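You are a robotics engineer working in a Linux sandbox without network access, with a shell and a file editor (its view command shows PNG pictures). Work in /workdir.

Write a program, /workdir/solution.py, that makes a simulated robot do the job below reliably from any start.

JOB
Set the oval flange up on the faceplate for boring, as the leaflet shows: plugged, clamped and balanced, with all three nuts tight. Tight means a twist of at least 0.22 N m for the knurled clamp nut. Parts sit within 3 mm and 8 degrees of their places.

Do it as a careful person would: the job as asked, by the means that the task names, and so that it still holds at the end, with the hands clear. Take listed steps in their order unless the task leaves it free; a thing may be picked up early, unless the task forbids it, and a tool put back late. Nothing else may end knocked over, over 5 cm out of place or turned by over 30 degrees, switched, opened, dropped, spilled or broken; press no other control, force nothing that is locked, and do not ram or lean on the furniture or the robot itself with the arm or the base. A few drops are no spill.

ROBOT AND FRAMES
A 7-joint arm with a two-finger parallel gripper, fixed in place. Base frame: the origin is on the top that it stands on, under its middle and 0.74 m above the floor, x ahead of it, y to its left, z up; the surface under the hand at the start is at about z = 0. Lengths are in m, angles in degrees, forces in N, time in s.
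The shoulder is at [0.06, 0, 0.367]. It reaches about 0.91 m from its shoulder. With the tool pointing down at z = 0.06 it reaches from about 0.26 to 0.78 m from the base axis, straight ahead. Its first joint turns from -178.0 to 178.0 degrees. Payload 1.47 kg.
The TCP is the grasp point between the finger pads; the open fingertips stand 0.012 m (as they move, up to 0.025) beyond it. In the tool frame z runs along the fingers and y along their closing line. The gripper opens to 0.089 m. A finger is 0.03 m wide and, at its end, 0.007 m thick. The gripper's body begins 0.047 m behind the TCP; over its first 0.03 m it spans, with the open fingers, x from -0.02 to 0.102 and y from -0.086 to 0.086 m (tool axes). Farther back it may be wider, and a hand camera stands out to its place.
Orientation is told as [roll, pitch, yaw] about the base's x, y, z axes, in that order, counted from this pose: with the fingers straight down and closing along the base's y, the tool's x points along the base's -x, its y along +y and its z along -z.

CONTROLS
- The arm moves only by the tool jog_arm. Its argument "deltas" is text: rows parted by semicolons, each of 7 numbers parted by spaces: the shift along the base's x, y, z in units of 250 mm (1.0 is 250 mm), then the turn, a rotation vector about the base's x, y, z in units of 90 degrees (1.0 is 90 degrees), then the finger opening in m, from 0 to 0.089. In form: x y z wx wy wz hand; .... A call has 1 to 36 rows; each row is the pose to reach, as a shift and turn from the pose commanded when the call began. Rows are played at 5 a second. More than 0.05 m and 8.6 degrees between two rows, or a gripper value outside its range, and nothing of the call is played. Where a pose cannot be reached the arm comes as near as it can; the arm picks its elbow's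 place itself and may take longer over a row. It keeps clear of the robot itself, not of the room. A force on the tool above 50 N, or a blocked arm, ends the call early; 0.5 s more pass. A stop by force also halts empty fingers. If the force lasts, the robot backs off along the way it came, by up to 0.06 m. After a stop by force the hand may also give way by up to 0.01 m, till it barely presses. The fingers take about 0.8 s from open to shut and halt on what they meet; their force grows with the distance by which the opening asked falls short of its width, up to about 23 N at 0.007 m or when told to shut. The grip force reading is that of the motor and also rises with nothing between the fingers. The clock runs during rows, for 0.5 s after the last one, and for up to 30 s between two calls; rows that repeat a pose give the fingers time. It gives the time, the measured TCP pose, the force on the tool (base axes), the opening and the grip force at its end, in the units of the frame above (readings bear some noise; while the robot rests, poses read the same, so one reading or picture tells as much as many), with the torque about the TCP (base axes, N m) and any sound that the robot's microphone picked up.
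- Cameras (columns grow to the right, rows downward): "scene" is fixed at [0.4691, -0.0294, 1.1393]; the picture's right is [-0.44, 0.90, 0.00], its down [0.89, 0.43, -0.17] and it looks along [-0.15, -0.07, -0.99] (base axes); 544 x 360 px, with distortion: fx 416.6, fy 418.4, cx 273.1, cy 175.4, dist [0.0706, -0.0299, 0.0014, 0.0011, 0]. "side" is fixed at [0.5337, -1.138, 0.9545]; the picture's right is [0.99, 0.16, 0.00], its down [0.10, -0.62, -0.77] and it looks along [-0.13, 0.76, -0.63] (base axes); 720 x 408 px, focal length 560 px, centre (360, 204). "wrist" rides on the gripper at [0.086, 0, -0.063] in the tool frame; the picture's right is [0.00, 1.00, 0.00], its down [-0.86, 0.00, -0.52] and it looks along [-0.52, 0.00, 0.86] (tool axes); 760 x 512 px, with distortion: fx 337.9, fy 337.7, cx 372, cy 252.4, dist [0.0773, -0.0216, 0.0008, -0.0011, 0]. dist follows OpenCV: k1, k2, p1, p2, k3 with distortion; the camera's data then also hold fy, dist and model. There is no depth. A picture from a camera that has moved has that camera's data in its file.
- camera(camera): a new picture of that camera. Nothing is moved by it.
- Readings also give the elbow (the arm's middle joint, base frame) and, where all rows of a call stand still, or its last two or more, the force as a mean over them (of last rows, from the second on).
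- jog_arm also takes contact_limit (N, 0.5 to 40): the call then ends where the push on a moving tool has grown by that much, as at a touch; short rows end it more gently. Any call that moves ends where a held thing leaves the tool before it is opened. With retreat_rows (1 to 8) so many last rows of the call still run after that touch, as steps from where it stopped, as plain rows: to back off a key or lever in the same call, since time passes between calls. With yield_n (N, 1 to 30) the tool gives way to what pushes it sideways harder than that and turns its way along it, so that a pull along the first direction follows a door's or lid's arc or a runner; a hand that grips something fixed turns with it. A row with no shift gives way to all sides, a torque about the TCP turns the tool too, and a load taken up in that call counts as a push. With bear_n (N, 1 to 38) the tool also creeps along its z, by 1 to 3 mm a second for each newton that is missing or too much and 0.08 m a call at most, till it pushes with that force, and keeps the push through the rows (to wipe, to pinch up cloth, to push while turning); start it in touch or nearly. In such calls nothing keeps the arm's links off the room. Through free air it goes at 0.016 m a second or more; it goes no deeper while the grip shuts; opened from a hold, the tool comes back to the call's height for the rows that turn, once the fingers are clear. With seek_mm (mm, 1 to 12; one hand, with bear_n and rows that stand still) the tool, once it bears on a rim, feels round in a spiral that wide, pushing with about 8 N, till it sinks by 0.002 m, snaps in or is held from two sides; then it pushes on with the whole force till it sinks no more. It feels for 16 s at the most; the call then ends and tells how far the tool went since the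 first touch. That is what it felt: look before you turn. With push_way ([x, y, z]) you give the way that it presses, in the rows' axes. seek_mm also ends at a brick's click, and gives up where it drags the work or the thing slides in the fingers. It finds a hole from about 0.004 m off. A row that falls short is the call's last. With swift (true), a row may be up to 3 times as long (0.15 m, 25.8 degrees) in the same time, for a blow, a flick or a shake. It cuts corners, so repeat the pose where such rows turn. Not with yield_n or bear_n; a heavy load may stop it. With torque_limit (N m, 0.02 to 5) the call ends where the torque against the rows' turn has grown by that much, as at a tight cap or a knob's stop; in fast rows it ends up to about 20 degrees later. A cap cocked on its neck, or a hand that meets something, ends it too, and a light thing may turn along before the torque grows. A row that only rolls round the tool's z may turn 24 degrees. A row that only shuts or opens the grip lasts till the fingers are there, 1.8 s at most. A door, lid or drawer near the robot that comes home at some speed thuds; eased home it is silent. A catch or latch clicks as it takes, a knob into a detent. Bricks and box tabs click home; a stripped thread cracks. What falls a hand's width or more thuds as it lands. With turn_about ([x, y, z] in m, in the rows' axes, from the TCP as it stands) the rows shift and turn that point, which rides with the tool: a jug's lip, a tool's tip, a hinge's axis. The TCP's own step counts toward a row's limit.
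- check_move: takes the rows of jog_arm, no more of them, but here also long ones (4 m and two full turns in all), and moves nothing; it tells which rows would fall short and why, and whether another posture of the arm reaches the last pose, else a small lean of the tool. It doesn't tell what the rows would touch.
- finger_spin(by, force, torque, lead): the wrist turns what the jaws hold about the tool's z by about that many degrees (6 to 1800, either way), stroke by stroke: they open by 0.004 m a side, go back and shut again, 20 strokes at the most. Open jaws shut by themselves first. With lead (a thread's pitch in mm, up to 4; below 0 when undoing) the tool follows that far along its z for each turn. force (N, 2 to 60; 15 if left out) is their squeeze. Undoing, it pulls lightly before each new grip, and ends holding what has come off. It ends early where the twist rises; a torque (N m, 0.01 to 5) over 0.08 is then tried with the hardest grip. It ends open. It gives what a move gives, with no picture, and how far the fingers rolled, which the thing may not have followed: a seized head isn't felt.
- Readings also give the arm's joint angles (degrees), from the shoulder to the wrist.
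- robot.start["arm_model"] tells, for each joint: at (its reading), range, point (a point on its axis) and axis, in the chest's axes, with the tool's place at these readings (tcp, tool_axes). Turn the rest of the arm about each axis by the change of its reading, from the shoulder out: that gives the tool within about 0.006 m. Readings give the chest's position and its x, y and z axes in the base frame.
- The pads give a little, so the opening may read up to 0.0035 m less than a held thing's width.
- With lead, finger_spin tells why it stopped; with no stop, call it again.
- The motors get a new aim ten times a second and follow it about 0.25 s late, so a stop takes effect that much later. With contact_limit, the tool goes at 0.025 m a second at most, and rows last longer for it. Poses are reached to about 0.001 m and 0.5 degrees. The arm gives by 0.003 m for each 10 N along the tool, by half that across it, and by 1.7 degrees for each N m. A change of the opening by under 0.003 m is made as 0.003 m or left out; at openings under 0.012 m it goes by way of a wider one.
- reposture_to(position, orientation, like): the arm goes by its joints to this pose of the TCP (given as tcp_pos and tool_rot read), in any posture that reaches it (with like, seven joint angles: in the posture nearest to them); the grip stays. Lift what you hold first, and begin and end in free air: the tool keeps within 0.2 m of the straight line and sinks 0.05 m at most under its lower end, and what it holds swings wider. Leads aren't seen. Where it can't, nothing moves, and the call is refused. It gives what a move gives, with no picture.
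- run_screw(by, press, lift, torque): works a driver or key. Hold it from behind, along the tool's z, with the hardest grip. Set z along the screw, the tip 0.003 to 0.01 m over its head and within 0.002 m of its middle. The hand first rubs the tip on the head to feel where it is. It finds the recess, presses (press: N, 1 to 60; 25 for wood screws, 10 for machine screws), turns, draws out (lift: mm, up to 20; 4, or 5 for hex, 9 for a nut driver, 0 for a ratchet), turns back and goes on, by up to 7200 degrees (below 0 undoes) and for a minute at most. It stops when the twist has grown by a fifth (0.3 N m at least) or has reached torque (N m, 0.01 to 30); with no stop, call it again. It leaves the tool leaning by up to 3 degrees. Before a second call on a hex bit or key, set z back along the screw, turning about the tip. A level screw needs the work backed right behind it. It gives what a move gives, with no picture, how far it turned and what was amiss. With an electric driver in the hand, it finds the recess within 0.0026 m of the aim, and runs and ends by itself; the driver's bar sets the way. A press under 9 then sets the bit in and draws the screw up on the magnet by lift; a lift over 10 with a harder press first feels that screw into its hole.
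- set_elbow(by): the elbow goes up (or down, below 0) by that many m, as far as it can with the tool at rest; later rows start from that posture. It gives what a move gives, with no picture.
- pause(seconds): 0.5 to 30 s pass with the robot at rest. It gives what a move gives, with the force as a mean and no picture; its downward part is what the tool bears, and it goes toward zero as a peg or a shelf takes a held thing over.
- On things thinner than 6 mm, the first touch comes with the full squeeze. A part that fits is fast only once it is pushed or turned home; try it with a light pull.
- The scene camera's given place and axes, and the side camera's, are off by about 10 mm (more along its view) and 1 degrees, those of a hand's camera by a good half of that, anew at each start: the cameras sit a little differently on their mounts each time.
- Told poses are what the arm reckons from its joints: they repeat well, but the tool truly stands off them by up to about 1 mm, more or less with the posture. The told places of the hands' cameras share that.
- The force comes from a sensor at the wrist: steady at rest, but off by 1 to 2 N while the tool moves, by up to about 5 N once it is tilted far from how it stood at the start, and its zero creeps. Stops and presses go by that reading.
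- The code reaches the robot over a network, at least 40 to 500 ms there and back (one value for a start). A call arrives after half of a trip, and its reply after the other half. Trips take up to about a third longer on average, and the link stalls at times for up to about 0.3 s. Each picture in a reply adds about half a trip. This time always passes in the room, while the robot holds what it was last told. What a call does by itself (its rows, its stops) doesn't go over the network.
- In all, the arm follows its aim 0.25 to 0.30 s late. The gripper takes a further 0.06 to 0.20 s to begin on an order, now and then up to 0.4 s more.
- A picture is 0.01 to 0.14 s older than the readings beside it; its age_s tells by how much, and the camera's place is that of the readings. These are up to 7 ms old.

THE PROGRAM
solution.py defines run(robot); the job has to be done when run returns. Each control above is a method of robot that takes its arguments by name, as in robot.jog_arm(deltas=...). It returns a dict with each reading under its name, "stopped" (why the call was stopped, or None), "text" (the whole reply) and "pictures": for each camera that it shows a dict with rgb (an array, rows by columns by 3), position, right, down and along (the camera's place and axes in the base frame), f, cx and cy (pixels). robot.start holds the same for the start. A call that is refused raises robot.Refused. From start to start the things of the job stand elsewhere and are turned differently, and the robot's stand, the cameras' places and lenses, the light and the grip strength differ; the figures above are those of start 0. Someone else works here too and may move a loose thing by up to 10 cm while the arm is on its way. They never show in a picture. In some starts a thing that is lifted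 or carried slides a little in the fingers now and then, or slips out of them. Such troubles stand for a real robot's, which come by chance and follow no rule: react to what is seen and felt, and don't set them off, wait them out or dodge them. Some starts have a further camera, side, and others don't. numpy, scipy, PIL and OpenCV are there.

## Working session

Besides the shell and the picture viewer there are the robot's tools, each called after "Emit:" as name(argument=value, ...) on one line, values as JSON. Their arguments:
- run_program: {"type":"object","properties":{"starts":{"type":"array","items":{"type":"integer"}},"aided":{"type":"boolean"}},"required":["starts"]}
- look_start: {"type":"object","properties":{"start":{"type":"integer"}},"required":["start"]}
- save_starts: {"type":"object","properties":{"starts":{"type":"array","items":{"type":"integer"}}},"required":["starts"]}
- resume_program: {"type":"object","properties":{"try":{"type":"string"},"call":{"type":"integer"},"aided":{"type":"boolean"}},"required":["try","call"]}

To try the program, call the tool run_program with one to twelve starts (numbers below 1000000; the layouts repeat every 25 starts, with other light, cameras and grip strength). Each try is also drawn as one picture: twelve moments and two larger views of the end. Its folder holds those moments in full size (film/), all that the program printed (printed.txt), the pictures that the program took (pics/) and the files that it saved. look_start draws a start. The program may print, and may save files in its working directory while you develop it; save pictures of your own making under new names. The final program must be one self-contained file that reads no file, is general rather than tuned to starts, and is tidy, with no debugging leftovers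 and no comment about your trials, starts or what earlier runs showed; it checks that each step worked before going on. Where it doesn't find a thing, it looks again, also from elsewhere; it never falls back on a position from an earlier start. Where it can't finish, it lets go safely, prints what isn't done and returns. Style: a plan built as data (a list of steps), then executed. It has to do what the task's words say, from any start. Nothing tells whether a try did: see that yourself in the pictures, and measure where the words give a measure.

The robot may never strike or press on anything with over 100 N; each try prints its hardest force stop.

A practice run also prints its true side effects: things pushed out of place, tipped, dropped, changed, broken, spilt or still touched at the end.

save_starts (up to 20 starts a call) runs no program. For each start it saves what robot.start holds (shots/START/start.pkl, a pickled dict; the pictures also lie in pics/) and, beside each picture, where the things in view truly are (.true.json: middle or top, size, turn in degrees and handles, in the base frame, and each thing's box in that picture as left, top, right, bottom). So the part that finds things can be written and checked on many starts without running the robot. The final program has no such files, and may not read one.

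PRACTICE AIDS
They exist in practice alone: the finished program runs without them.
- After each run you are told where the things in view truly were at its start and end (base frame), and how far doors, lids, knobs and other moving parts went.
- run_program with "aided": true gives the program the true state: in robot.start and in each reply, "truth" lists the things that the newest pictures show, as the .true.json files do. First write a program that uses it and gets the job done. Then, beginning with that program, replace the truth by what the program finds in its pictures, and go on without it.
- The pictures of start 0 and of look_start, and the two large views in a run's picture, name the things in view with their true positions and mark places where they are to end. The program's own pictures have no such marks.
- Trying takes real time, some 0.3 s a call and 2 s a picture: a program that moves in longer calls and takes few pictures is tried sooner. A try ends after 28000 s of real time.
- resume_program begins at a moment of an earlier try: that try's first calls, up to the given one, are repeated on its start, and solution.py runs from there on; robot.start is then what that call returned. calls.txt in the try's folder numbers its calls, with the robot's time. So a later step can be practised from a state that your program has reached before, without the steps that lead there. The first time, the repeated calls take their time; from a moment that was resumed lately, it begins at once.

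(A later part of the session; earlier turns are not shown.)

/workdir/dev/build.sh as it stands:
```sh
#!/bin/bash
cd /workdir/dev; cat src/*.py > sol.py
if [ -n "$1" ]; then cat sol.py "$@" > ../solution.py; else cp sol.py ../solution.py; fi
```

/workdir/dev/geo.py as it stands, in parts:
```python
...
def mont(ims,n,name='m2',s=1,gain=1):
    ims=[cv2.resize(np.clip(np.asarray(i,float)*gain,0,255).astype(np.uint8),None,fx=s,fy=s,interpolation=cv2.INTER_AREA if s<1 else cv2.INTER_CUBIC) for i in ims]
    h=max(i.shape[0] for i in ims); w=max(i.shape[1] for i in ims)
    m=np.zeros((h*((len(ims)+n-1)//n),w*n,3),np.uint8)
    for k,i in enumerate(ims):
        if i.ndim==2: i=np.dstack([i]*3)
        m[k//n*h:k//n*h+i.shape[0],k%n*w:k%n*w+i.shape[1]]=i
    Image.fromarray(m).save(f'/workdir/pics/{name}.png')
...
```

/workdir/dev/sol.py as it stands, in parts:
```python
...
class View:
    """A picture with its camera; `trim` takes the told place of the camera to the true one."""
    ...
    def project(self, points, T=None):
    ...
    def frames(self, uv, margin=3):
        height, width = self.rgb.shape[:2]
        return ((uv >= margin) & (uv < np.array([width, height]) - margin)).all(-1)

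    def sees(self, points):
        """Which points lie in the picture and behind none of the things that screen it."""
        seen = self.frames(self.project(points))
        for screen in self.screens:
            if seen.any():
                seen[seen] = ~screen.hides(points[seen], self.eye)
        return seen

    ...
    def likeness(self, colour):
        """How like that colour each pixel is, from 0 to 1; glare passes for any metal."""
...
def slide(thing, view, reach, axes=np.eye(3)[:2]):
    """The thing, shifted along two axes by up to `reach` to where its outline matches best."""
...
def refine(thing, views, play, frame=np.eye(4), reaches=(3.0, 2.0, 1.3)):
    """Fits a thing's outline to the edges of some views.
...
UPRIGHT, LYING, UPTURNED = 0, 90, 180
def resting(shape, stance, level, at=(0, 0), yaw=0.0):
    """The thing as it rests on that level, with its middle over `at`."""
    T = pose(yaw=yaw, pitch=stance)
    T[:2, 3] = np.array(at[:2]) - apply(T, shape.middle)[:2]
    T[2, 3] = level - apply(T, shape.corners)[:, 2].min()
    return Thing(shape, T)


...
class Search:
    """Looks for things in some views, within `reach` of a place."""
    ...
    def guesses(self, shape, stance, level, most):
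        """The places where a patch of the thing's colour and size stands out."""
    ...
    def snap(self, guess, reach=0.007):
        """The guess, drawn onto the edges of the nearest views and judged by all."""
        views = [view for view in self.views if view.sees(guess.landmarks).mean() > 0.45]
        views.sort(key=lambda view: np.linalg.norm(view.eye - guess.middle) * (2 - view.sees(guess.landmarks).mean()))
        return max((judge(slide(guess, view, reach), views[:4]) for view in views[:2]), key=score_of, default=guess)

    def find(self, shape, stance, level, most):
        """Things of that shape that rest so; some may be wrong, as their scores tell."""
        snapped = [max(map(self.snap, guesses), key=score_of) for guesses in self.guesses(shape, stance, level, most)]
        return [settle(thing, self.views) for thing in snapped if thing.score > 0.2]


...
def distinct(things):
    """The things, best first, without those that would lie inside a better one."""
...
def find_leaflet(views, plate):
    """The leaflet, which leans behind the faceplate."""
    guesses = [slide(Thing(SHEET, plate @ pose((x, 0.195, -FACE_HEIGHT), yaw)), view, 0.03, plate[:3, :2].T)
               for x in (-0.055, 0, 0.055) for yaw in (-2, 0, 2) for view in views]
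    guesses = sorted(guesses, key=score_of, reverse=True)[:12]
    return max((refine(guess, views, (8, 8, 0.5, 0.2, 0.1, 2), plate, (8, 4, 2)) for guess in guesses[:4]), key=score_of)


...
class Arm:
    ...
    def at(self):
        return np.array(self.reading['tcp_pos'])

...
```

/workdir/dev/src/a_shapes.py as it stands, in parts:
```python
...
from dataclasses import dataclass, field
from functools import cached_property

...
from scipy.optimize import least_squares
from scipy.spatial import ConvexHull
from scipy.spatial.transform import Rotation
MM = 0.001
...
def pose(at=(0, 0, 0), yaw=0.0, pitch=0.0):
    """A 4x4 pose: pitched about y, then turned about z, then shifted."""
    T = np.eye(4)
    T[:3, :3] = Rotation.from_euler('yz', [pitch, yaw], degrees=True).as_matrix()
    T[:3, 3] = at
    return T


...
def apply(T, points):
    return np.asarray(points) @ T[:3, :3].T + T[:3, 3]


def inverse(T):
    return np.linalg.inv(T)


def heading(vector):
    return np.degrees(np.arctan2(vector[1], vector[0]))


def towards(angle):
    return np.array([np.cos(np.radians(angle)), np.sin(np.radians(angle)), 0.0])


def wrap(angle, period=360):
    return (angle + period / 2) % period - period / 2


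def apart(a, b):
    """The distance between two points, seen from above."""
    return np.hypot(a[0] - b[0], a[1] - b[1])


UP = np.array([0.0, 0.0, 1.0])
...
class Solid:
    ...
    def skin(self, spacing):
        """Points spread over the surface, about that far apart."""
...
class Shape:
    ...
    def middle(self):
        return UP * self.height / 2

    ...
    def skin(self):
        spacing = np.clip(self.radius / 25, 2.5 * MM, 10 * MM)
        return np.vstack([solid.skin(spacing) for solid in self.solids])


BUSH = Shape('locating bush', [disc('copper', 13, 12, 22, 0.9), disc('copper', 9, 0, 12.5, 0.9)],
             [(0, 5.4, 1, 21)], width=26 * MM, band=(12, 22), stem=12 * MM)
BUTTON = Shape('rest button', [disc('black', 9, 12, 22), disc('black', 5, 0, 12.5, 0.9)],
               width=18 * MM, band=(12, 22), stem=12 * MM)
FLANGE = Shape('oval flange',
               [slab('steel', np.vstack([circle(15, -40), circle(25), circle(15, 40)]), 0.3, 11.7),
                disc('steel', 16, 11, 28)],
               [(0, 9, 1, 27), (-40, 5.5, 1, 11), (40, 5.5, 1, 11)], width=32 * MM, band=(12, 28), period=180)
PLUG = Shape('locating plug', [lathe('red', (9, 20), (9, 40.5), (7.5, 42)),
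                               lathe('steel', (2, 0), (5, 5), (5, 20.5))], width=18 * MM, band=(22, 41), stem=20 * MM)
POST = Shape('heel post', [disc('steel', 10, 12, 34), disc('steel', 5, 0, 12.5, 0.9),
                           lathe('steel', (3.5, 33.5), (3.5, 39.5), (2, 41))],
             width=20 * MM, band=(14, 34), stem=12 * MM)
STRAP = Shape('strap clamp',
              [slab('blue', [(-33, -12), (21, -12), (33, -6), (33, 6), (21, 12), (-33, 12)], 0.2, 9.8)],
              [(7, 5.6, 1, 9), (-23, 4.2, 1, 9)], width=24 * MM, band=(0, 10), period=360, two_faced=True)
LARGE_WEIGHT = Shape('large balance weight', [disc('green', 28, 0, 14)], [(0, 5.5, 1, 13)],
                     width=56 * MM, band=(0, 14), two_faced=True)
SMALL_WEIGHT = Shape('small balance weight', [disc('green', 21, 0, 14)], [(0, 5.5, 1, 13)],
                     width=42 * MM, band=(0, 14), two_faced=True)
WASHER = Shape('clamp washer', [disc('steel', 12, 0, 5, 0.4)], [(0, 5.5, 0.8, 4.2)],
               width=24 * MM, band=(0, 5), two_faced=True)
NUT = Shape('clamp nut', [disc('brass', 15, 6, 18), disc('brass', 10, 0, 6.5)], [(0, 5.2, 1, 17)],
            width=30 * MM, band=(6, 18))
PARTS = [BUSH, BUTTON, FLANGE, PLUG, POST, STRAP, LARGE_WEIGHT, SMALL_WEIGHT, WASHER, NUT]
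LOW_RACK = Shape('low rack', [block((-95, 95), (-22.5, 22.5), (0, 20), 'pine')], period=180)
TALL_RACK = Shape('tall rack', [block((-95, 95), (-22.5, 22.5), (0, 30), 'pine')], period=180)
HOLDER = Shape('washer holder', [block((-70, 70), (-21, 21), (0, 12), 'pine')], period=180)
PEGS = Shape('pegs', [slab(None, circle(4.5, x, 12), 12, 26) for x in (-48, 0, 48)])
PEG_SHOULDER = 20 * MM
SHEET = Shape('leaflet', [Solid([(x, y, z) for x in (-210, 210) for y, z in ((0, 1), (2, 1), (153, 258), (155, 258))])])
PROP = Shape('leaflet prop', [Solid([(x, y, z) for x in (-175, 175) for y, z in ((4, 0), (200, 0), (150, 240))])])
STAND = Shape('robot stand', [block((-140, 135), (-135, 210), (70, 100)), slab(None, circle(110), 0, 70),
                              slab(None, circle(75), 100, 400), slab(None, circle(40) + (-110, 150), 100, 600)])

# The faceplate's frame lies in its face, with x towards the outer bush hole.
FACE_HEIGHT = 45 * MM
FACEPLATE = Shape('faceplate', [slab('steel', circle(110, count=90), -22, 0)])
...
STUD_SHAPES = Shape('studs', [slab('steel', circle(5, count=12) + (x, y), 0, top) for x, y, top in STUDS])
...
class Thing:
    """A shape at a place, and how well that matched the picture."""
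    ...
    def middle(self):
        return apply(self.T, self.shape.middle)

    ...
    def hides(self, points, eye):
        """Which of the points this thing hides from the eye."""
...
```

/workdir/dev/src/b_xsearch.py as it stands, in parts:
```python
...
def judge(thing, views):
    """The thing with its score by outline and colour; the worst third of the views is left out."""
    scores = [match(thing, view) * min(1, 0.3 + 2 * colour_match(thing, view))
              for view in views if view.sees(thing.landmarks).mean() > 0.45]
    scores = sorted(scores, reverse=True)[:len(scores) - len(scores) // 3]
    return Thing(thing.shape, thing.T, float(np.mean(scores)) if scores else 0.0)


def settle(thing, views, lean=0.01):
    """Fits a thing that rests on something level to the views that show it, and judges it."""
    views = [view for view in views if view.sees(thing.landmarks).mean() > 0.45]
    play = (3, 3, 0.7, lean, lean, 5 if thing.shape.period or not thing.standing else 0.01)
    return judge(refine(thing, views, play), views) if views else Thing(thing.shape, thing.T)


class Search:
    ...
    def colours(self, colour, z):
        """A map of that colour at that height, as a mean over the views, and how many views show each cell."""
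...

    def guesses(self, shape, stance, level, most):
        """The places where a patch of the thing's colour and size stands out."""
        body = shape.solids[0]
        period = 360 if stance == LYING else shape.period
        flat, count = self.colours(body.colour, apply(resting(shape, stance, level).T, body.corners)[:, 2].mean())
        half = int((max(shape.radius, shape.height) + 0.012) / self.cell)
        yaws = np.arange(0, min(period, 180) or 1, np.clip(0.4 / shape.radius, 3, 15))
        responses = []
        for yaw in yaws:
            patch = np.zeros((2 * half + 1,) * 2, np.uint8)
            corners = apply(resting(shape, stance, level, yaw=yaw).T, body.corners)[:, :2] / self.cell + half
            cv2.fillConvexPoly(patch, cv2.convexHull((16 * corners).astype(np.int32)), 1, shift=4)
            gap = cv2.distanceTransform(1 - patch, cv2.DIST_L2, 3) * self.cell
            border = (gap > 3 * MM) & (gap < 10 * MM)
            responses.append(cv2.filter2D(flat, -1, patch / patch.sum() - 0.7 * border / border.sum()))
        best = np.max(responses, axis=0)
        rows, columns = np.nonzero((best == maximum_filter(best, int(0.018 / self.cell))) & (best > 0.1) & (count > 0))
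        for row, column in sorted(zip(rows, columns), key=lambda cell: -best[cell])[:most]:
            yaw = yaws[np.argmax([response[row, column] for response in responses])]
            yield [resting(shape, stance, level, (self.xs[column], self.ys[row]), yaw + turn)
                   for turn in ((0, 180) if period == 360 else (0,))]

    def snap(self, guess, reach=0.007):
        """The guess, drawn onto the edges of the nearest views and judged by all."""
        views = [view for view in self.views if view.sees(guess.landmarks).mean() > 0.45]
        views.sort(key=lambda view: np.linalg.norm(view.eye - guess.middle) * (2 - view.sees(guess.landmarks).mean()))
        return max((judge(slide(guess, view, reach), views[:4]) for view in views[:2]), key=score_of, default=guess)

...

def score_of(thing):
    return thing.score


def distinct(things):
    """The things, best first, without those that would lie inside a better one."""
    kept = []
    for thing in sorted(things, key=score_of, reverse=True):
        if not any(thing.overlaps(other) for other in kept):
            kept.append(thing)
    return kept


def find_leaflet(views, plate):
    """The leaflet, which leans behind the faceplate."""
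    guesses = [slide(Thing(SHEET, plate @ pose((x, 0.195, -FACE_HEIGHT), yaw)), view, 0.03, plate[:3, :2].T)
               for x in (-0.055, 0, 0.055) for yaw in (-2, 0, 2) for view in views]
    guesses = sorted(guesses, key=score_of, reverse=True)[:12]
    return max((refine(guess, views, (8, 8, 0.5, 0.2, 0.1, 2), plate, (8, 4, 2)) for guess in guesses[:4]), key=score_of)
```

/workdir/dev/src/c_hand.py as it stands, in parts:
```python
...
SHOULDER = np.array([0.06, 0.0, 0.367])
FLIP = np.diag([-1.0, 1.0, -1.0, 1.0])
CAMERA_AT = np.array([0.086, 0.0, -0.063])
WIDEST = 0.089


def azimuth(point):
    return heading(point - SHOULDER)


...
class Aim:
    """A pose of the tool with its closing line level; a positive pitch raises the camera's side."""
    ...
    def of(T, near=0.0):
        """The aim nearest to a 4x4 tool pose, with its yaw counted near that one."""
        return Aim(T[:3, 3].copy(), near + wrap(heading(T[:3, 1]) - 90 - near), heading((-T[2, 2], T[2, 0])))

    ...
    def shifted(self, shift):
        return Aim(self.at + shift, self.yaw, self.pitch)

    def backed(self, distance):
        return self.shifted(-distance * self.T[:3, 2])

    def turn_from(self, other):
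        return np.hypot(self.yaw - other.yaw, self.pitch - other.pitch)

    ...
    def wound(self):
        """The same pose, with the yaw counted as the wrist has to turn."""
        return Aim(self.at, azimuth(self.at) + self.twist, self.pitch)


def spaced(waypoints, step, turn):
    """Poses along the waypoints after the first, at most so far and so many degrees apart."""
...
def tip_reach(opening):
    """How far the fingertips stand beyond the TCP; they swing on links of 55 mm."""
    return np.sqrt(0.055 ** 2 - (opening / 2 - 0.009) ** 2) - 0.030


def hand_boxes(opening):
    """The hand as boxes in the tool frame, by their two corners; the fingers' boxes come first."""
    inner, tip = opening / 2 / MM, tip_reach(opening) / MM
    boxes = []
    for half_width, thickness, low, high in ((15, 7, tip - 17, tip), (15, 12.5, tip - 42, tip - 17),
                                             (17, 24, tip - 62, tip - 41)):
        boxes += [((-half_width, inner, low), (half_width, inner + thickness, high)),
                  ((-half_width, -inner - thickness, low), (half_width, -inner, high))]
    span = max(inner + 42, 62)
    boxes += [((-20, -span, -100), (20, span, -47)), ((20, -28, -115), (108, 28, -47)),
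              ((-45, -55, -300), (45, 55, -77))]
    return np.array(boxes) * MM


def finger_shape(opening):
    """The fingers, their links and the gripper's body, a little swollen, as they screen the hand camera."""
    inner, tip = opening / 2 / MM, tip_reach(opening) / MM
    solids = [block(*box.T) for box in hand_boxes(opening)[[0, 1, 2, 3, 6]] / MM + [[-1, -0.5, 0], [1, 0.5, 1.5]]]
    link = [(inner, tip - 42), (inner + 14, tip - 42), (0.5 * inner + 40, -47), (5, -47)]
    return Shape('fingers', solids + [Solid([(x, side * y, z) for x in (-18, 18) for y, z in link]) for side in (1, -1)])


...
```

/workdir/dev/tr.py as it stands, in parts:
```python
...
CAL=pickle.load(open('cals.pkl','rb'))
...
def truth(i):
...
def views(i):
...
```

```bash
cd /workdir/dev; cat > src/c_room.py <<'E'
class Room:
    """The obstacles around the hand as a cloud of points, above the bench top."""

    def __init__(self, things):
        self.points = np.vstack([thing.skin for thing in things]).astype(np.float32)
        self.tree = cKDTree(self.points)
        self.tall = cKDTree(np.vstack([thing.skin for thing in things if thing.shape is SHEET] + [-UP]))

    def clearance(self, aim, opening):
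        """The least gap around the hand; beyond the fingertips, it counts from a safety margin on."""
        boxes = hand_boxes(opening)
        centres, halves = boxes.mean(1), (boxes[:, 1] - boxes[:, 0]) / 2
        axes = aim.T[:3, :3]
        gaps = centres @ axes[2] + aim.at[2] - halves @ abs(axes[2])
        gaps[:2] += 2 * MM
        local = self.points @ axes.astype(np.float32) - (aim.at @ axes).astype(np.float32)
        local = local[local[:, 2] < 0.05]
        local = local[(abs(local[:, 1]) < 0.11) & (abs(local[:, 0] - 0.03) < 0.1)]
        if len(local):
            outside = abs(local[:, None] - centres) - halves
            gaps = np.minimum(gaps, np.linalg.norm(np.maximum(outside, 0), axis=2).min(0))
        forearm = aim.wrist + np.outer((0, 0.2, 0.4), SHOULDER + 0.15 * UP - aim.wrist)
        return min((gaps - BOX_MARGINS).min(), self.tall.query(forearm)[0].min() - 0.08)

    def gap(self, thing):
        """The least gap between a thing and the obstacles, up to 2 cm."""
        return min(self.tree.query(thing.skin[::2], distance_upper_bound=0.02)[0].min(), 0.02)

    def passes(self, aims, opening, held, margin):
        """Whether the hand, with what it holds, keeps that margin and its reach at all these poses."""
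        return all(aim.strain < np.inf and self.clearance(aim, opening) > margin
                   and (held is None or self.gap(carried(held, aim)) > margin) for aim in aims)

    def route(self, start, goal, opening, held=None):
        """The lowest clear way between two poses in free air, or None."""
        count = int(max(np.linalg.norm(goal.at - start.at) / 0.025, goal.turn_from(start) / 8, 1)) + 1
        shares = np.linspace(0, 1, count + 1)
        turns = np.interp(shares, (0, 1), (azimuth(start.at), azimuth(goal.at)))
        radii = np.interp(shares, (0, 1), (apart(start.at, SHOULDER), apart(goal.at, SHOULDER)))
        bow = np.minimum(1, 3 * np.minimum(shares, 1 - shares))
        tracks = [start.at + np.outer(shares, goal.at - start.at)]
        tracks += [SHOULDER + np.array([r * towards(turn) for r, turn in zip(reach, turns)])
                   for reach in (radii, radii + (0.36 - radii) * bow)]
        slope = tracks[0][:, 2].copy()
        twists = np.interp(shares, (0, 1), (start.yaw - azimuth(start.at), goal.yaw - azimuth(goal.at)))
        pitches = np.interp(shares, (0, 1), (start.pitch, goal.pitch))
        ends = [min(self.clearance(end, opening), self.gap(carried(held, end)) if held else 1) for end in (start, goal)]
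        margin = min(0.008, 0.7 * min(ends))
        for height, lean in product((0, 0.13, 0.16, 0.2, 0.26, 0.34), (pitches, pitches * (1 - bow))):
            for track, rise in product(tracks, (1, bow)):
                track[:, 2] = slope + rise * np.maximum(height - slope, 0)
                way = [Aim(at.copy(), azimuth(at) + twist, pitch) for at, twist, pitch in zip(track, twists, lean)]
                way = spaced([start] + way + [goal], 0.03, 12) or [goal]
                steady = all(b.turn_from(a) < 13 for a, b in zip(way, way[1:])) and len(way) < count + 26
                if steady and self.passes(way[::-3], opening, held, margin) and self.passes(way, opening, held, margin):
                    return way
        return None


def carried(held, aim):
    """A thing that is given in the tool's frame, at this pose of the tool."""
    return Thing(held.shape, aim.T @ held.T, held.score)


# ---------------------------------------------------------------- grasps

PITCHES = (0, 10, -10, 20, -20, 30, -30, 40, 50, 60, 70)
HOVER = 0.075


@dataclass
class Seat:
    """Where a part is to go, and from how far above that it has to come straight down."""
    thing: Thing
    entry: float
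    pitches: tuple = (-50, 70)

    def poses(self, held, near):
        """The poses of the tool that put the held part on the seat; it need not be the same way up as now."""
        shape = self.thing.shape
        flips = [np.eye(4)]
        if shape.two_faced:
            flips.append(pose(UP * shape.height, 180, 180))
        aims = []
        for flip, turn in product(flips, np.arange(0, 360, shape.period or 15)):
            spin = 0 if shape.period else -heading((flip @ inverse(held.T))[:3, 1])
            tool = self.thing.T @ pose(yaw=turn + spin) @ flip @ inverse(held.T)
            aim = Aim.of(tool, near)
            if abs(tool[2, 1]) < 0.1 and self.pitches[0] <= aim.pitch <= self.pitches[1]:
                aims.append(aim.wound())
        return aims


def squeeze_cost(gap):
    return np.inf if gap < 0.6 * MM else max(0, 0.008 / (gap + 0.5 * MM) - 1)


def pose_cost(aim):
    return aim.strain + (aim.pitch / 30) ** 2


def grips(shape, slant):
    """Places for the band's middle on the pads, as (cost, across, depth from the fingertips).

    `slant` is the angle between the part's axis and the fingers.
    """
    band = np.linspace(-0.5, 0.5, 21) * np.ptp(shape.band)
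    along, across = band * np.cos(np.radians(slant)), band * np.sin(np.radians(slant))
    usual = np.ptp(shape.band) / 2 - 1.5 if shape is not WASHER else 3.5
    for offset, depth in product((0, 6, -6, 10, -10), (usual, usual - 3, usual + 4)):
        touch = ((abs(offset + across) < 14) & (depth - along > 0)).mean() * np.ptp(shape.band)
        if touch > 3.9 and depth > 0.9:
            yield 12 / touch + (offset / 7) ** 2 + 0.1 * abs(depth - usual), offset * MM, depth * MM


def grasps(thing):
    """The poses of the tool in which the fingers close on the thing, each with a cost; cheapest first."""
    shape = thing.shape
    centre = apply(thing.T, UP * np.mean(shape.band) * MM)
    if shape is STRAP or not thing.standing:
        yaws = heading(thing.T[:3, 0 if thing.standing else 2]) + np.array([0, 180])
    else:
        yaws = np.arange(0, 360, 10)
    options = []
    for yaw, pitch in product(yaws, PITCHES):
        axes = Aim(centre, yaw, pitch).T[:3, :3]
        axis = axes.T @ thing.T[:3, 2]
        for cost, offset, depth in grips(shape, heading((axis[2], axis[0]))):
            options.append((cost + (pitch / 30) ** 2, yaw, pitch, centre + axes @ (-offset, 0, depth - tip_reach(shape.width))))
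    return [(cost, Aim(at, yaw, pitch)) for cost, yaw, pitch, at in sorted(options, key=lambda option: option[0])]


@dataclass
class Grasp:
    """A way to take a thing: the tool's pose and opening, the pose to look from, and the way out."""
    cost: float
    aim: Aim
    opening: float
    hover: Aim
    way_out: list


def placing(room, seat, held, near):
    """The cheapest clear pose in which the tool seats the held part, and its cost."""
    best = (np.inf, None)
    opening = held.shape.width + RELEASE
    for cost, aim in sorted(((pose_cost(aim) + abs(aim.yaw - near) / 400, aim) for aim in seat.poses(held, near)),
                            key=lambda option: option[0]):
        if cost >= best[0]:
            break
        cost += squeeze_cost(room.clearance(aim, opening))
        above = [aim.shifted(UP * seat.entry * share) for share in (0.5, 1)] + [aim.backed(0.04)]
        if cost < best[0] and room.passes(above, opening, None, 0.5 * MM):
            best = (cost, aim)
    return best


def way_out(room, thing, aim):
    """Waypoints that lift the thing clear: straight up, or first out from under an overhang."""
    held = Thing(thing.shape, inverse(aim.T) @ thing.T)
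    sunk = thing.upright and thing.T[2, 3] > 4 * MM
    free = aim.shifted(UP * ((thing.shape.stem or 0.008) * sunk + 4 * MM))
    ways = [[free, free.shifted(UP * 0.045)], [free, free.backed(HOVER)]]
    for turn in range(0, 360, 45):
        aside = free.shifted(0.012 * towards(aim.yaw + turn))
        ways.append([free, aside, aside.shifted(UP * 0.045)])
    best = (0, None)
    for way in ways:
        aims = spaced(way, 0.008, 10)
        gap = min(min(room.gap(carried(held, step)), room.clearance(step, thing.shape.width) + 3 * MM) for step in aims)
        if gap > best[0] + MM and way[-1].strain < np.inf and not any(
                room.gap(carried(held, step)) < 1.5 * MM for step in aims):
            best = (gap, way)
        if best[0] > 4 * MM:
            break
    return best[1]


def plan_grasp(room, thing, seat, screens, refused=()):
    """The best way to take the thing so that it can go on the seat, or None."""
    best, placings = None, {}
    for cost, aim in grasps(thing):
        limit = best.cost if best else 40
        if cost >= limit:
            break
        aim = aim.wound()
        hover = aim.backed(HOVER)
        cost += aim.strain
        if cost >= limit or hover.strain == np.inf or any(aim.turn_from(other) < 12 for other in refused):
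            continue
        held = Thing(thing.shape, inverse(aim.T) @ thing.T)
        key = tuple((held.T[:3, 0 if thing.shape.period else 2:] * (*[20] * (3 if thing.shape.period else 1), 1000)).round().flat)
        if key not in placings:
            placings[key] = placing(room, seat, held, aim.yaw)[0]
        cost += placings[key]
        if cost >= limit:
            continue
        tight, opening = min((squeeze_cost(room.clearance(aim, thing.shape.width + slack)) + extra,
                              thing.shape.width + slack) for slack, extra in ((0.012, 0), (0.006, 0.8)))
        eye = apply(hover.T, CAMERA_AT)
        cost += tight + 8 * np.any([screen.hides(thing.landmarks, eye) for screen in screens], axis=0).mean() ** 2
        if cost < limit and room.passes(spaced([aim, hover], 0.02, 10), opening, None, 0.6 * MM):
            way = way_out(room, thing, aim)
            if way:
                best = Grasp(cost, aim, opening, hover, way)
    return best


E
python - <<'E'
s=open('/workdir/dev/src/c_hand.py').read()
s=s.replace('''WIDEST = 0.089
''','''WIDEST = 0.089
RELEASE = 0.006
BOX_MARGINS = np.array([0, 0, 0, 0, 1.5, 1.5, 4, 4, 6]) * MM
''')
s=s.replace('def hand_boxes(','@cache\ndef hand_boxes(')
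open('/workdir/dev/src/c_hand.py','w').write(s)
s=open('/workdir/dev/src/a_shapes.py').read()
s=s.replace('from functools import cached_property','from functools import cache, cached_property\nfrom itertools import product').replace('import ConvexHull','import ConvexHull, cKDTree')
s=s.replace('''    T = np.eye(4)
    T[:3, :3] = Rotation.from_euler('yz', [pitch, yaw], degrees=True).as_matrix()
    T[:3, 3] = at
    return T
''','''    (cy, cp), (sy, sp) = np.cos(np.radians((yaw, pitch))), np.sin(np.radians((yaw, pitch)))
    return np.array([[cy * cp, -sy, cy * sp, at[0]], [sy * cp, cy, sy * sp, at[1]], [-sp, 0, cp, at[2]], [0, 0, 0, 1]])
''')
open('/workdir/dev/src/a_shapes.py','w').write(s)
E
cat > src/d_arm.py <<'E'
# ---------------------------------------------------------------- the arm

class Trouble(Exception):
    """A step did not go as it should; it may be tried again."""


class Arm:
    """Moves the tool and takes pictures; keeps track of the commanded pose and opening."""

    def __init__(self, robot):
        self.robot = robot
        self.reading = robot.start
        self.opening = min(robot.start['grip_width'], WIDEST)
        self.trim, self.neutral = np.eye(4), np.zeros(2)
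        self.mounts = []
        self.take_bearings(self.measured)

    @property
    def width(self):
        return self.reading['grip_width']

    @property
    def measured(self):
        T = pose(self.reading['tcp_pos'])
        T[:3, :3] = Rotation.from_euler('xyz', self.reading['tool_rot'], degrees=True).as_matrix()
        return T @ FLIP

    def take_bearings(self, T):
        """Counts further moves from this pose, with the yaw wound as the wrist's joints are."""
        joints = self.reading['joint angles']
        near = 180 + azimuth(T[:3, 3]) - joints[6] - joints[4] * np.cos(np.radians(joints[5]))
        self.T, self.aim = T, Aim.of(T, near)

    def rows(self, aims, opening):
        return ';'.join(' '.join('%.5f' % value for value in (
            *(aim.at - self.T[:3, 3]) / 0.25,
            *Rotation.from_matrix(aim.T[:3, :3] @ self.T[:3, :3].T).as_rotvec(degrees=True) / 90, opening))
            for aim in aims)

    def jog(self, aims, opening=None, **options):
        """Plays one call of rows; tells whether it ran to its end."""
        self.opening = self.opening if opening is None else float(np.clip(opening, 0, WIDEST))
        self.reading = self.robot.jog_arm(deltas=self.rows(aims, self.opening), **options)
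        missed = np.linalg.norm(self.measured[:3, 3] - aims[-1].at) > 5 * MM
        if self.reading['stopped'] or missed or 'bear_n' in options:
            self.take_bearings(self.measured)
            return False
        self.T, self.aim = aims[-1].T, aims[-1]
        return True

    def follow(self, waypoints, opening=None, step=0.045, **options):
        """Goes through the waypoints; tells whether nothing stopped the arm."""
        aims = spaced([self.aim] + list(waypoints), step, 8.0) + [waypoints[-1]]
        while aims:
            count = 1
            while count < min(len(aims), 36) and aims[count].turn_from(self.aim) < 130:
                count += 1
            if not self.jog(aims[:count], opening, **options):
                return False
            aims = aims[count:]
        return True

    def grip(self, opening):
        self.jog([self.aim] * 2, opening)

    def falls_short(self, waypoints):
        """Whether the robot says that it cannot follow these waypoints."""
        aims = spaced([self.aim] + list(waypoints), 0.12, 40) or [self.aim]
        return 'would fall short' in self.robot.check_move(deltas=self.rows(aims[:36], self.opening))['text']

    def straighten(self, aim):
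        """Goes by the joints to this pose, with the elbow up and the wrist wound as the aim is."""
        like = [azimuth(aim.at), -10, 0, 128, 0, 61, 180 - aim.twist]
        self.reading = self.robot.reposture_to(position=aim.at.tolist(), like=like,
                                               orientation=[0, aim.pitch, wrap(aim.yaw)])
        self.take_bearings(self.measured)

    def look(self):
        """A view from the hand camera. Its told place is steadier than the readings, so moves count from it."""
        view = View(self.robot.camera(camera='wrist')['pictures']['wrist'], self.trim, self.neutral)
        self.mounts.append(inverse(self.measured) @ view.told)
        mount = np.mean(self.mounts, axis=0)
        mount[:3, :3] = Rotation.from_matrix(mount[:3, :3]).as_matrix()
        self.take_bearings(view.told @ inverse(mount))
        view.screens = [Thing(finger_shape(self.width), self.T)]
        return view


E
cat > src/e_job.py <<'E'
# ---------------------------------------------------------------- the job

@dataclass(frozen=True)
class Step:
    """A part and its seat on the faceplate, in mm: where its foot goes, and how far it slides in."""
    what: str
    shape: Shape
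    at: tuple
    slides: float
    yaw: float = 0


PLAN = [
    Step('centre bush', BUSH, (0, 0, -12), 12),
    Step('outer bush', BUSH, (80, 0, -12), 12),
    Step('first rest button', BUTTON, (40, 17, -12), 12),
    Step('second rest button', BUTTON, (40, -17, -12), 12),
    Step('flange', FLANGE, (40, 0, 10), 0),
    Step('centre plug', PLUG, (0, 0, 2), 20),
    Step('outer plug', PLUG, (80, 0, 2), 20),
    Step('first heel post', POST, (40, 74, -12), 12),
    Step('second heel post', POST, (40, -74, -12), 12),
    Step('first strap', STRAP, (40, 51, 22), 27, yaw=-90),
    Step('second strap', STRAP, (40, -51, 22), 27, yaw=90),
    Step('large weight', LARGE_WEIGHT, (-72, 0, 0), 45),
    Step('small weight', SMALL_WEIGHT, (-72, 0, 14), 31),
    Step('first clamp washer', WASHER, (40, 44, 32), 17),
    Step('second clamp washer', WASHER, (40, -44, 32), 17),
    Step('weight washer', WASHER, (-72, 0, 28), 17),
    Step('first clamp nut', NUT, (40, 44, 37), 12),
    Step('second clamp nut', NUT, (40, -44, 37), 12),
    Step('weight nut', NUT, (-72, 0, 33), 12),
]

# Survey poses as (turn from the faceplate about the shoulder, reach, pitch), and
# views of the faceplate as (twist, distance, pitch).
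SURVEY = ((75, 0.36, 5), (42, 0.5, 25), (5, 0.54, 25), (-32, 0.54, 25), (-35, 0.36, 0), (22, 0.36, 0))
GAZES = ((180, 0.27, 22), (60, 0.25, 0), (180, 0.2, -8), (300, 0.25, 0))
HIGH = 0.34
SURE = 0.5


class Bench:
    """What is known to be where."""

    def __init__(self, plate):
        self.plate = plate
        self.furniture = [Thing(FACEPLATE, plate), Thing(STAND, np.eye(4)), Thing(STUD_SHAPES, plate)]
        self.loose = []
        self.fitted = {}

    def room(self, without=None):
        things = self.furniture + self.loose + list(self.fitted.values())
        return Room([thing for thing in things if thing is not without])

    def levels(self, shape):
        """The heights at which a part's foot may stand, each with what it then stands in."""
        levels = [(0.0, None)]
        for thing in self.furniture:
            if thing.shape in (LOW_RACK, TALL_RACK) and shape.stem:
                levels.append((thing.shape.height - shape.stem, thing))
            elif thing.shape is HOLDER and shape is WASHER:
                levels.append((PEG_SHOULDER, thing))
        return levels

    def chart(self, views):
        """Finds the leaflet, the racks and the parts in the survey's views."""
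        sheet = find_leaflet(views, self.plate)
        self.furniture += [sheet, Thing(PROP, sheet.T)]
        for view in views:
            view.screens += self.furniture
        search = Search(views, self.plate[:3, 3], 0.62)
        racks = [rack for shape in (LOW_RACK, TALL_RACK, HOLDER) for rack in search.find(shape, UPRIGHT, 0, 4)]
        racks = [rack for rack in distinct(racks) if rack.score > 0.35]
        racks += [Thing(PEGS, rack.T) for rack in racks if rack.shape is HOLDER]
        self.furniture += racks
        for view in views:
            view.screens += [rack for rack in racks if rack.shape is not PEGS]
        found = []
        for shape in PARTS:
            count = sum(step.shape is shape for step in PLAN)
            for level, support in self.levels(shape):
                within = Search(views, support.middle, 0.1) if support else search
                found += within.find(shape, UPRIGHT, level, 2 * count + 2)
            if shape.band[0]:
                found += search.find(shape, LYING, 0, count + 1) if sum(t.shape is shape and t.score > SURE for t in found) < count else []
        self.loose = [thing for thing in distinct(found) if thing.score > 0.4]

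    def seat(self, step):
        return Seat(Thing(step.shape, self.plate @ pose(np.array(step.at) * MM, step.yaw)), (step.slides + 8) * MM)
E
cat > t13.py <<'E'
from tr import *
import time,sys
for i in map(int,sys.argv[1:]):
    V=views(i); t0=time.time(); B=Bench(CAL[i][1]); B.chart(V); T=truth(i); C=B.loose
    print(i,'t',round(time.time()-t0),[(f.shape.name[:4],round(f.score,2)) for f in B.furniture[5:] if f.score],len(C),' | '.join(s.name.split()[-1][:4]+' '+' '.join('%d%s'%(100*c.score,'' if s is NUT or any(x is s and np.linalg.norm(t['centre']-c.middle)<.005 for x,t in T) else '?') for c in C if c.shape is s) for s in PARTS),
    'missed',[(s.name,t['centre']) for s,t in T if not any(c.shape is s and apart(t['centre'],c.middle)<.004 for c in C)])
    pickle.dump((B.plate,[(t.shape.name,t.T) for t in B.furniture],[(t.shape.name,t.T,t.score) for t in B.loose]),open(f'bench{i%25}.pkl','wb'))
E
./build.sh; python t13.py 25 26 27 28 29 30 > o1.txt & python t13.py 31 32 33 34 35 36 > o2.txt; wait; cat o1.txt o2.txt
```

```text
25 t 14 [('tall', 0.82), ('low ', 0.74), ('low ', 0.53)] 18 bush 78 74 | butt 81 80 65? 56? | flan 80 | plug 74 74 | post 68 67 | clam 91 90 | weig 96 | weig 94 | wash  | nut 92 90 90 missed [('clamp washer', [0.585, -0.246, 0.023]), ('clamp washer', [0.619, -0.28, 0.023]), ('clamp washer', [0.652, -0.315, 0.023])]
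26 t 11 [('tall', 0.84), ('low ', 0.82)] 18 bush 89 79 | butt 84 84 | flan 84 | plug 87 77 | post 78 75 42? 42? | clam 91 91 | weig 96 | weig 95 | wash  | nut 93 89 88 missed [('clamp washer', [0.646, -0.295, 0.023]), ('clamp washer', [0.685, -0.323, 0.023]), ('clamp washer', [0.724, -0.351, 0.023])]
27 t 12 [('tall', 0.86), ('low ', 0.75), ('wash', 0.74)] 19 bush 83 83 | butt 82 79 | flan 82 | plug 84 83 | post 69 68 | clam 92 91 | weig 97 | weig 96 | wash 87 87 83 | nut 93 90 88 missed []
28 t 11 [('wash', 0.89), ('low ', 0.85), ('tall', 0.85)] 19 bush 86 85 | butt 84 80 41? | flan 83 | plug 78 73 | post 68 | clam 93 92 | weig 97 | weig 96 | wash 87 87 86 | nut 91 91 87 missed [('heel post', [0.426, -0.003, 0.021])]
29 t 11 [('tall', 0.7), ('low ', 0.66), ('wash', 0.48)] 18 bush 70 69 | butt 77 | flan 76 | plug 77 75 | post 65 61 | clam 90 81 | weig 94 | weig 92 | wash 82 81 81 | nut 86 82 82 missed [('rest button', [0.373, 0.281, 0.011])]
30 t 12 [('wash', 0.85), ('tall', 0.81)] 18 bush 85 78 | butt 86 68 | flan 85 | plug 83 82 | post 72 | clam 93 93 | weig 97 | weig 96 | wash 89 84 83 | nut 90 88 80 missed [('heel post', [0.243, -0.142, 0.021])]
31 t 13 [('tall', 0.84), ('low ', 0.8), ('low ', 0.65)] 19 bush 85 81 | butt 83 82 | flan 83 | plug 79 79 | post 75 72 58? 46? | clam 89 84 | weig 96 | weig 96 | wash 40? | nut 93 92 89 missed [('clamp washer', [0.57, -0.224, 0.023]), ('clamp washer', [0.605, -0.257, 0.023]), ('clamp washer', [0.639, -0.291, 0.023])]
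32 t 12 [('low ', 0.9), ('tall', 0.88), ('wash', 0.76)] 18 bush 87 87 | butt 90 84 | flan 84 | plug 78 75 | post 70 | clam 93 91 | weig 96 | weig 96 | wash 86 85 84 | nut 94 93 88 missed [('heel post', [0.34, 0.308, 0.01])]
33 t 13 [('tall', 0.84), ('wash', 0.84), ('low ', 0.78)] 20 bush 88 84 | butt 84 82 | flan 83 | plug 85 82 | post 76 69 | clam 94 92 | weig 97 | weig 96 | wash 89 88 87 42? | nut 93 92 83 missed []
34 t 13 [('wash', 0.81), ('low ', 0.79), ('tall', 0.78)] 18 bush 88 85 | butt 86 74 | flan 82 | plug 75 75 | post 71 | clam 93 92 | weig 97 | weig 96 | wash 88 87 85 | nut 92 90 90 missed [('heel post', [0.532, -0.009, 0.021])]
35 t 11 [('tall', 0.87), ('low ', 0.82)] 18 bush 80 78 | butt 87 80 57? | flan 81 | plug 83 81 | post 77 52? 47? | clam 93 91 | weig 96 | weig 96 | wash  | nut 92 90 90 missed [('heel post', [0.18, 0.373, 0.021]), ('clamp washer', [0.629, 0.283, 0.023]), ('clamp washer', [0.675, 0.295, 0.023]), ('clamp washer', [0.722, 0.307, 0.023])]
36 t 11 [('tall', 0.82), ('low ', 0.75), ('low ', 0.58)] 17 bush 87 76 | butt 83 82 57? | flan 77 | plug 82 80 | post 68 66 | clam 91 91 | weig 96 | weig 96 | wash  | nut 93 93 91 missed [('clamp washer', [0.67, -0.294, 0.023]), ('clamp washer', [0.7, -0.332, 0.023]), ('clamp washer', [0.73, -0.369, 0.023])]
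```

```bash
cd /workdir/dev; cat > t14.py <<'E'
from tr import *
ims=[]
for i,s,c,st in ((28,POST,(.426,-.003),0),(29,BUTTON,(.373,.281),0),(30,POST,(.243,-.142),0),(32,POST,(.34,.308),90),(34,POST,(.532,-.009),0),(35,POST,(.18,.373),0)):
    V=views(i); plate=CAL[i][1]; L=find_leaflet(V,plate)
    for v in V: v.screens+=[Thing(FACEPLATE,plate),L,Thing(PROP,L.T),Thing(STAND,np.eye(4))]
    S=Search(V,plate[:3,3],0.62); G=list(S.guesses(s,st,0,100))
    r=[(k,(g[0].middle[:2]-c)*1000,[round(S.snap(x).score,2) for x in g]) for k,g in enumerate(G) if apart(g[0].middle,c)<.02]
    print(i,r,[(round(apart(g[0].middle,plate[:3,3]),2)) for g in G[:10]])
    t=resting(s,st,0,c); vs=[v for v in V if v.frames(v.project(t.middle),30)][:6]
    for k in range(6):
        if k<len(vs):
            u=vs[k].project(t.middle).round().astype(int); a=vs[k].rgb[u[1]-30:u[1]+30,u[0]-30:u[0]+30]; b=vs[k].likeness(s.solids[0].colour)[u[1]-30:u[1]+30,u[0]-30:u[0]+30]
            ims.append(np.hstack([a,np.dstack([b*255]*3)]))
        else: ims.append(np.zeros((60,120,3)))
geo.mont(ims,6,s=2)
E
python t14.py
```

```text
28 [(6, array([-2.69,  2.81]), [0.71])] [np.float64(0.18), np.float64(0.23), np.float64(0.28), np.float64(0.49), np.float64(0.28), np.float64(0.43), np.float64(0.15), np.float64(0.22), np.float64(0.26), np.float64(0.22)]
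29 [(6, array([1.66, 0.04]), [0.67])] [np.float64(0.19), np.float64(0.34), np.float64(0.12), np.float64(0.13), np.float64(0.12), np.float64(0.31), np.float64(0.37), np.float64(0.32), np.float64(0.14), np.float64(0.19)]
30 [(6, array([-0.21,  5.79]), [0.71])] [np.float64(0.32), np.float64(0.31), np.float64(0.22), np.float64(0.34), np.float64(0.16), np.float64(0.26), np.float64(0.16), np.float64(0.2), np.float64(0.29), np.float64(0.19)]
32 [(0, array([ 0.19, -1.91]), [0.26, 0.25])] [np.float64(0.42), np.float64(0.17), np.float64(0.24), np.float64(0.19), np.float64(0.18), np.float64(0.23), np.float64(0.22), np.float64(0.19), np.float64(0.41), np.float64(0.28)]
34 [(6, array([0.71, 3.3 ]), [0.8])] [np.float64(0.16), np.float64(0.24), np.float64(0.2), np.float64(0.46), np.float64(0.17), np.float64(0.33), np.float64(0.16), np.float64(0.39), np.float64(0.22), np.float64(0.25)]
35 [(6, array([-1.36,  1.44]), [0.75])] [np.float64(0.13), np.float64(0.27), np.float64(0.18), np.float64(0.23), np.float64(0.26), np.float64(0.48), np.float64(0.29), np.float64(0.23), np.float64(0.21), np.float64(0.2)]
```

View /workdir/pics/m2.png

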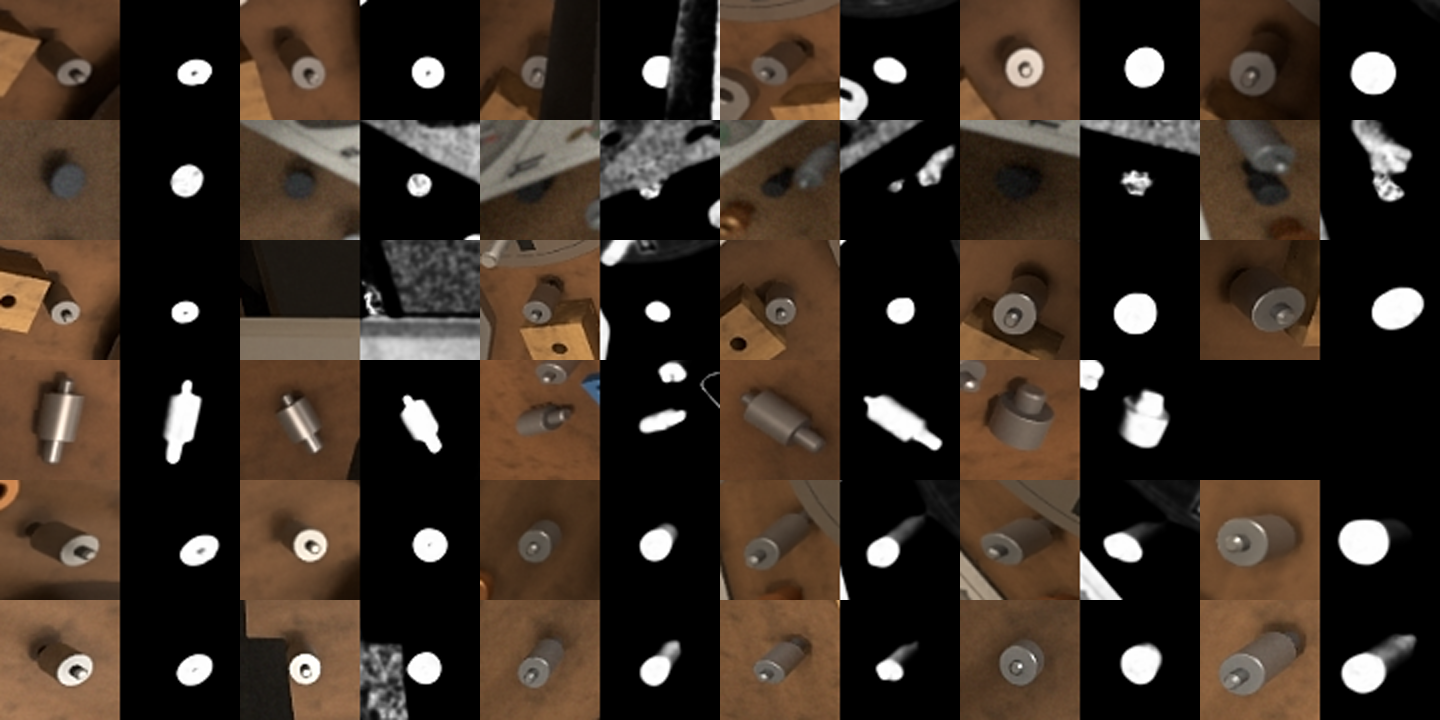

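```bash
cd /workdir/dev; python - <<'E'
s=open('src/b_xsearch.py').read()
i=s.index('    def guesses('); j=s.index('    def snap(')
s=s[:i]+'''    def guesses(self, shape, stance, level):
        """The places where a patch of the thing's colour and size stands out, each with its likely turns."""
        colour = shape.solids[0].colour
        heights = apply(resting(shape, stance, level).T, shape.solids[0].corners)[:, 2]
        flat, count = self.colours(colour, heights.mean() if stance == LYING else heights.max() - 2 * MM)
        half = int((shape.bulk + 0.012) / self.cell)
        period = 360 if stance == LYING else shape.period
        yaws = np.arange(0, min(period, 180) or 1, np.clip(0.3 / shape.bulk, 3, 15))
        responses = []
        for yaw in yaws:
            patch = np.zeros((2 * half + 1,) * 2, np.uint8)
            for solid in shape.solids:
                corners = apply(resting(shape, stance, level, yaw=yaw).T, solid.corners)[:, :2] / self.cell + half
                if solid.colour == colour:
                    cv2.fillConvexPoly(patch, cv2.convexHull((16 * corners).astype(np.int32)), 1, shift=4)
            gap = cv2.distanceTransform(1 - patch, cv2.DIST_L2, 3) * self.cell
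            border = (gap > 3 * MM) & (gap < 10 * MM)
            responses.append(cv2.filter2D(flat, -1, patch / patch.sum() - 0.7 * border / border.sum()))
        best = np.max(responses, axis=0)
        peaks = (best == maximum_filter(best, int(max(0.018, shape.radius) / self.cell))) & (best > 0.1) & (count > 0)
        for row, column in sorted(np.argwhere(peaks).tolist(), key=lambda cell: -best[tuple(cell)])[:12]:
            yaw = yaws[np.argmax([response[row, column] for response in responses])]
            turns = np.arange(0, 360, 15) if stance == LYING else np.arange(0, period or 1, 180)
            yield [resting(shape, stance, level, (self.xs[column], self.ys[row]), yaw + turn) for turn in turns]

'''+s[j:]
i=s.index('    def snap('); j=s.index('def score_of')
s=s[:i]+'''    def snap(self, guesses):
        """The best of some guesses at one place, drawn onto the edges of the nearest views."""
        marks, middle = guesses[0].landmarks, guesses[0].middle
        shares = {view: view.sees(marks).mean() for view in self.views}
        views = sorted((view for view in self.views if shares[view] > 0.45),
                       key=lambda view: np.linalg.norm(view.eye - middle) * (2 - shares[view]))
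        slid = [slide(guess, view, 0.007) for guess in guesses for view in views[:1 if len(guesses) > 2 else 2]]
        return max((judge(thing, views[:4]) for thing in best_first(slid)[:4]), key=score_of, default=guesses[0])

    def find(self, shape, stance, level):
        """Things of that shape that rest so; some may be wrong, as their scores tell."""
        snapped = map(self.snap, self.guesses(shape, stance, level))
        return [settle(thing, self.views) for thing in snapped if thing.score > 0.2]


'''+s[j:]
s=s.replace('''def distinct(things):''','''def best_first(things):
    return sorted(things, key=score_of, reverse=True)


def distinct(things):''').replace("for thing in sorted(things, key=score_of, reverse=True):\n        if not any","for thing in best_first(things):\n        if not any")
s=s.replace('''    guesses = sorted(guesses, key=score_of, reverse=True)[:12]
    return max((refine(guess, views, (8, 8, 0.5, 0.2, 0.1, 2), plate, (8, 4, 2)) for guess in guesses[:4]), key=score_of)''','''    return max((refine(guess, views, (8, 8, 0.5, 0.2, 0.1, 2), plate, (8, 4, 2)) for guess in best_first(guesses)[:4]),
               key=score_of)''')
open('src/b_xsearch.py','w').write(s)
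s=open('src/e_job.py').read()
s=s.replace("search.find(shape, UPRIGHT, 0, 4)","search.find(shape, UPRIGHT, 0)").replace("within.find(shape, UPRIGHT, level, 2 * count + 2)","within.find(shape, UPRIGHT, level)")
i=s.index("            if shape.band[0]:"); j=s.index("        self.loose = [thing")
s=s[:i]+'''        for shape in PARTS:
            count = sum(step.shape is shape for step in PLAN)
            if sum(t.shape is shape and t.score > SURE for t in distinct(found)) < count:
                found += search.find(shape, LYING, 0)
'''+s[j:]
s=s.replace('''        for shape in PARTS:
            count = sum(step.shape is shape for step in PLAN)
            for level''','''        for shape in PARTS:
            for level''')
open('src/e_job.py','w').write(s)
E
./build.sh; python t13.py 25 26 27 28 29 30 > o1.txt & python t13.py 31 32 33 34 35 36 > o2.txt; wait; cat o1.txt o2.txt
```

```text
25 t 15 [('tall', 0.82), ('low ', 0.74), ('wash', 0.7)] 19 bush 78 74 | butt 81 79 | flan 80 | plug 74 74 | post 68 67 | clam 90 90 | weig 96 | weig 94 | wash 86 85 84 | nut 92 90 90 missed []
26 t 16 [('tall', 0.84), ('low ', 0.82), ('wash', 0.8)] 19 bush 89 79 | butt 84 84 | flan 84 | plug 87 77 | post 78 75 | clam 91 91 | weig 96 | weig 95 | wash 87 87 83 | nut 93 89 88 missed []
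27 t 16 [('tall', 0.86), ('wash', 0.75), ('low ', 0.74)] 19 bush 84 83 | butt 82 79 | flan 82 | plug 84 83 | post 69 68 | clam 92 91 | weig 97 | weig 96 | wash 87 87 83 | nut 93 90 88 missed []
28 t 18 [('wash', 0.89), ('low ', 0.85), ('tall', 0.85)] 19 bush 86 85 | butt 84 80 | flan 83 | plug 78 73 | post 68 68 | clam 93 92 | weig 97 | weig 96 | wash 87 86 86 | nut 91 91 87 missed []
29 t 23 [('tall', 0.69), ('low ', 0.66), ('wash', 0.62)] 18 bush 70 69 | butt 77 | flan 76 | plug 77 75 | post 65 61 | clam 90 81 | weig 94 | weig 92 | wash 82 81 81 | nut 86 82 82 missed [('rest button', [0.373, 0.281, 0.011])]
30 t 13 [('wash', 0.85), ('tall', 0.81)] 19 bush 85 78 | butt 87 68 | flan 85 | plug 83 82 | post 72 69 | clam 93 93 | weig 97 | weig 96 | wash 88 84 80 | nut 90 88 80 missed []
31 t 15 [('tall', 0.84), ('low ', 0.8), ('wash', 0.73)] 19 bush 85 81 | butt 83 82 | flan 83 | plug 79 79 | post 75 72 | clam 89 84 | weig 96 | weig 96 | wash 87 86 86 | nut 93 92 89 missed []
32 t 20 [('low ', 0.9), ('tall', 0.88), ('wash', 0.78)] 20 bush 87 87 | butt 90 84 | flan 84 | plug 78 75 | post 70 69 44? | clam 93 91 | weig 96 | weig 96 | wash 86 85 84 | nut 94 93 88 missed []
33 t 19 [('tall', 0.84), ('wash', 0.84), ('low ', 0.78)] 20 bush 88 84 | butt 84 82 | flan 83 | plug 85 82 | post 76 69 | clam 94 92 | weig 97 | weig 96 | wash 89 88 87 40? | nut 93 92 83 missed []
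34 t 20 [('wash', 0.81), ('low ', 0.79), ('tall', 0.78)] 19 bush 88 85 | butt 86 74 | flan 82 | plug 75 75 | post 79 71 | clam 93 92 | weig 97 | weig 96 | wash 88 87 85 | nut 92 90 90 missed []
35 t 16 [('tall', 0.87), ('low ', 0.82), ('wash', 0.77)] 19 bush 80 78 | butt 87 80 | flan 81 | plug 83 81 | post 77 75 | clam 93 91 | weig 96 | weig 96 | wash 85 85 82 | nut 92 90 90 missed []
36 t 13 [('tall', 0.82), ('wash', 0.8), ('low ', 0.75)] 19 bush 87 76 | butt 83 82 | flan 77 | plug 82 80 | post 68 66 | clam 91 91 | weig 96 | weig 96 | wash 86 86 84 | nut 93 93 91 missed []
```

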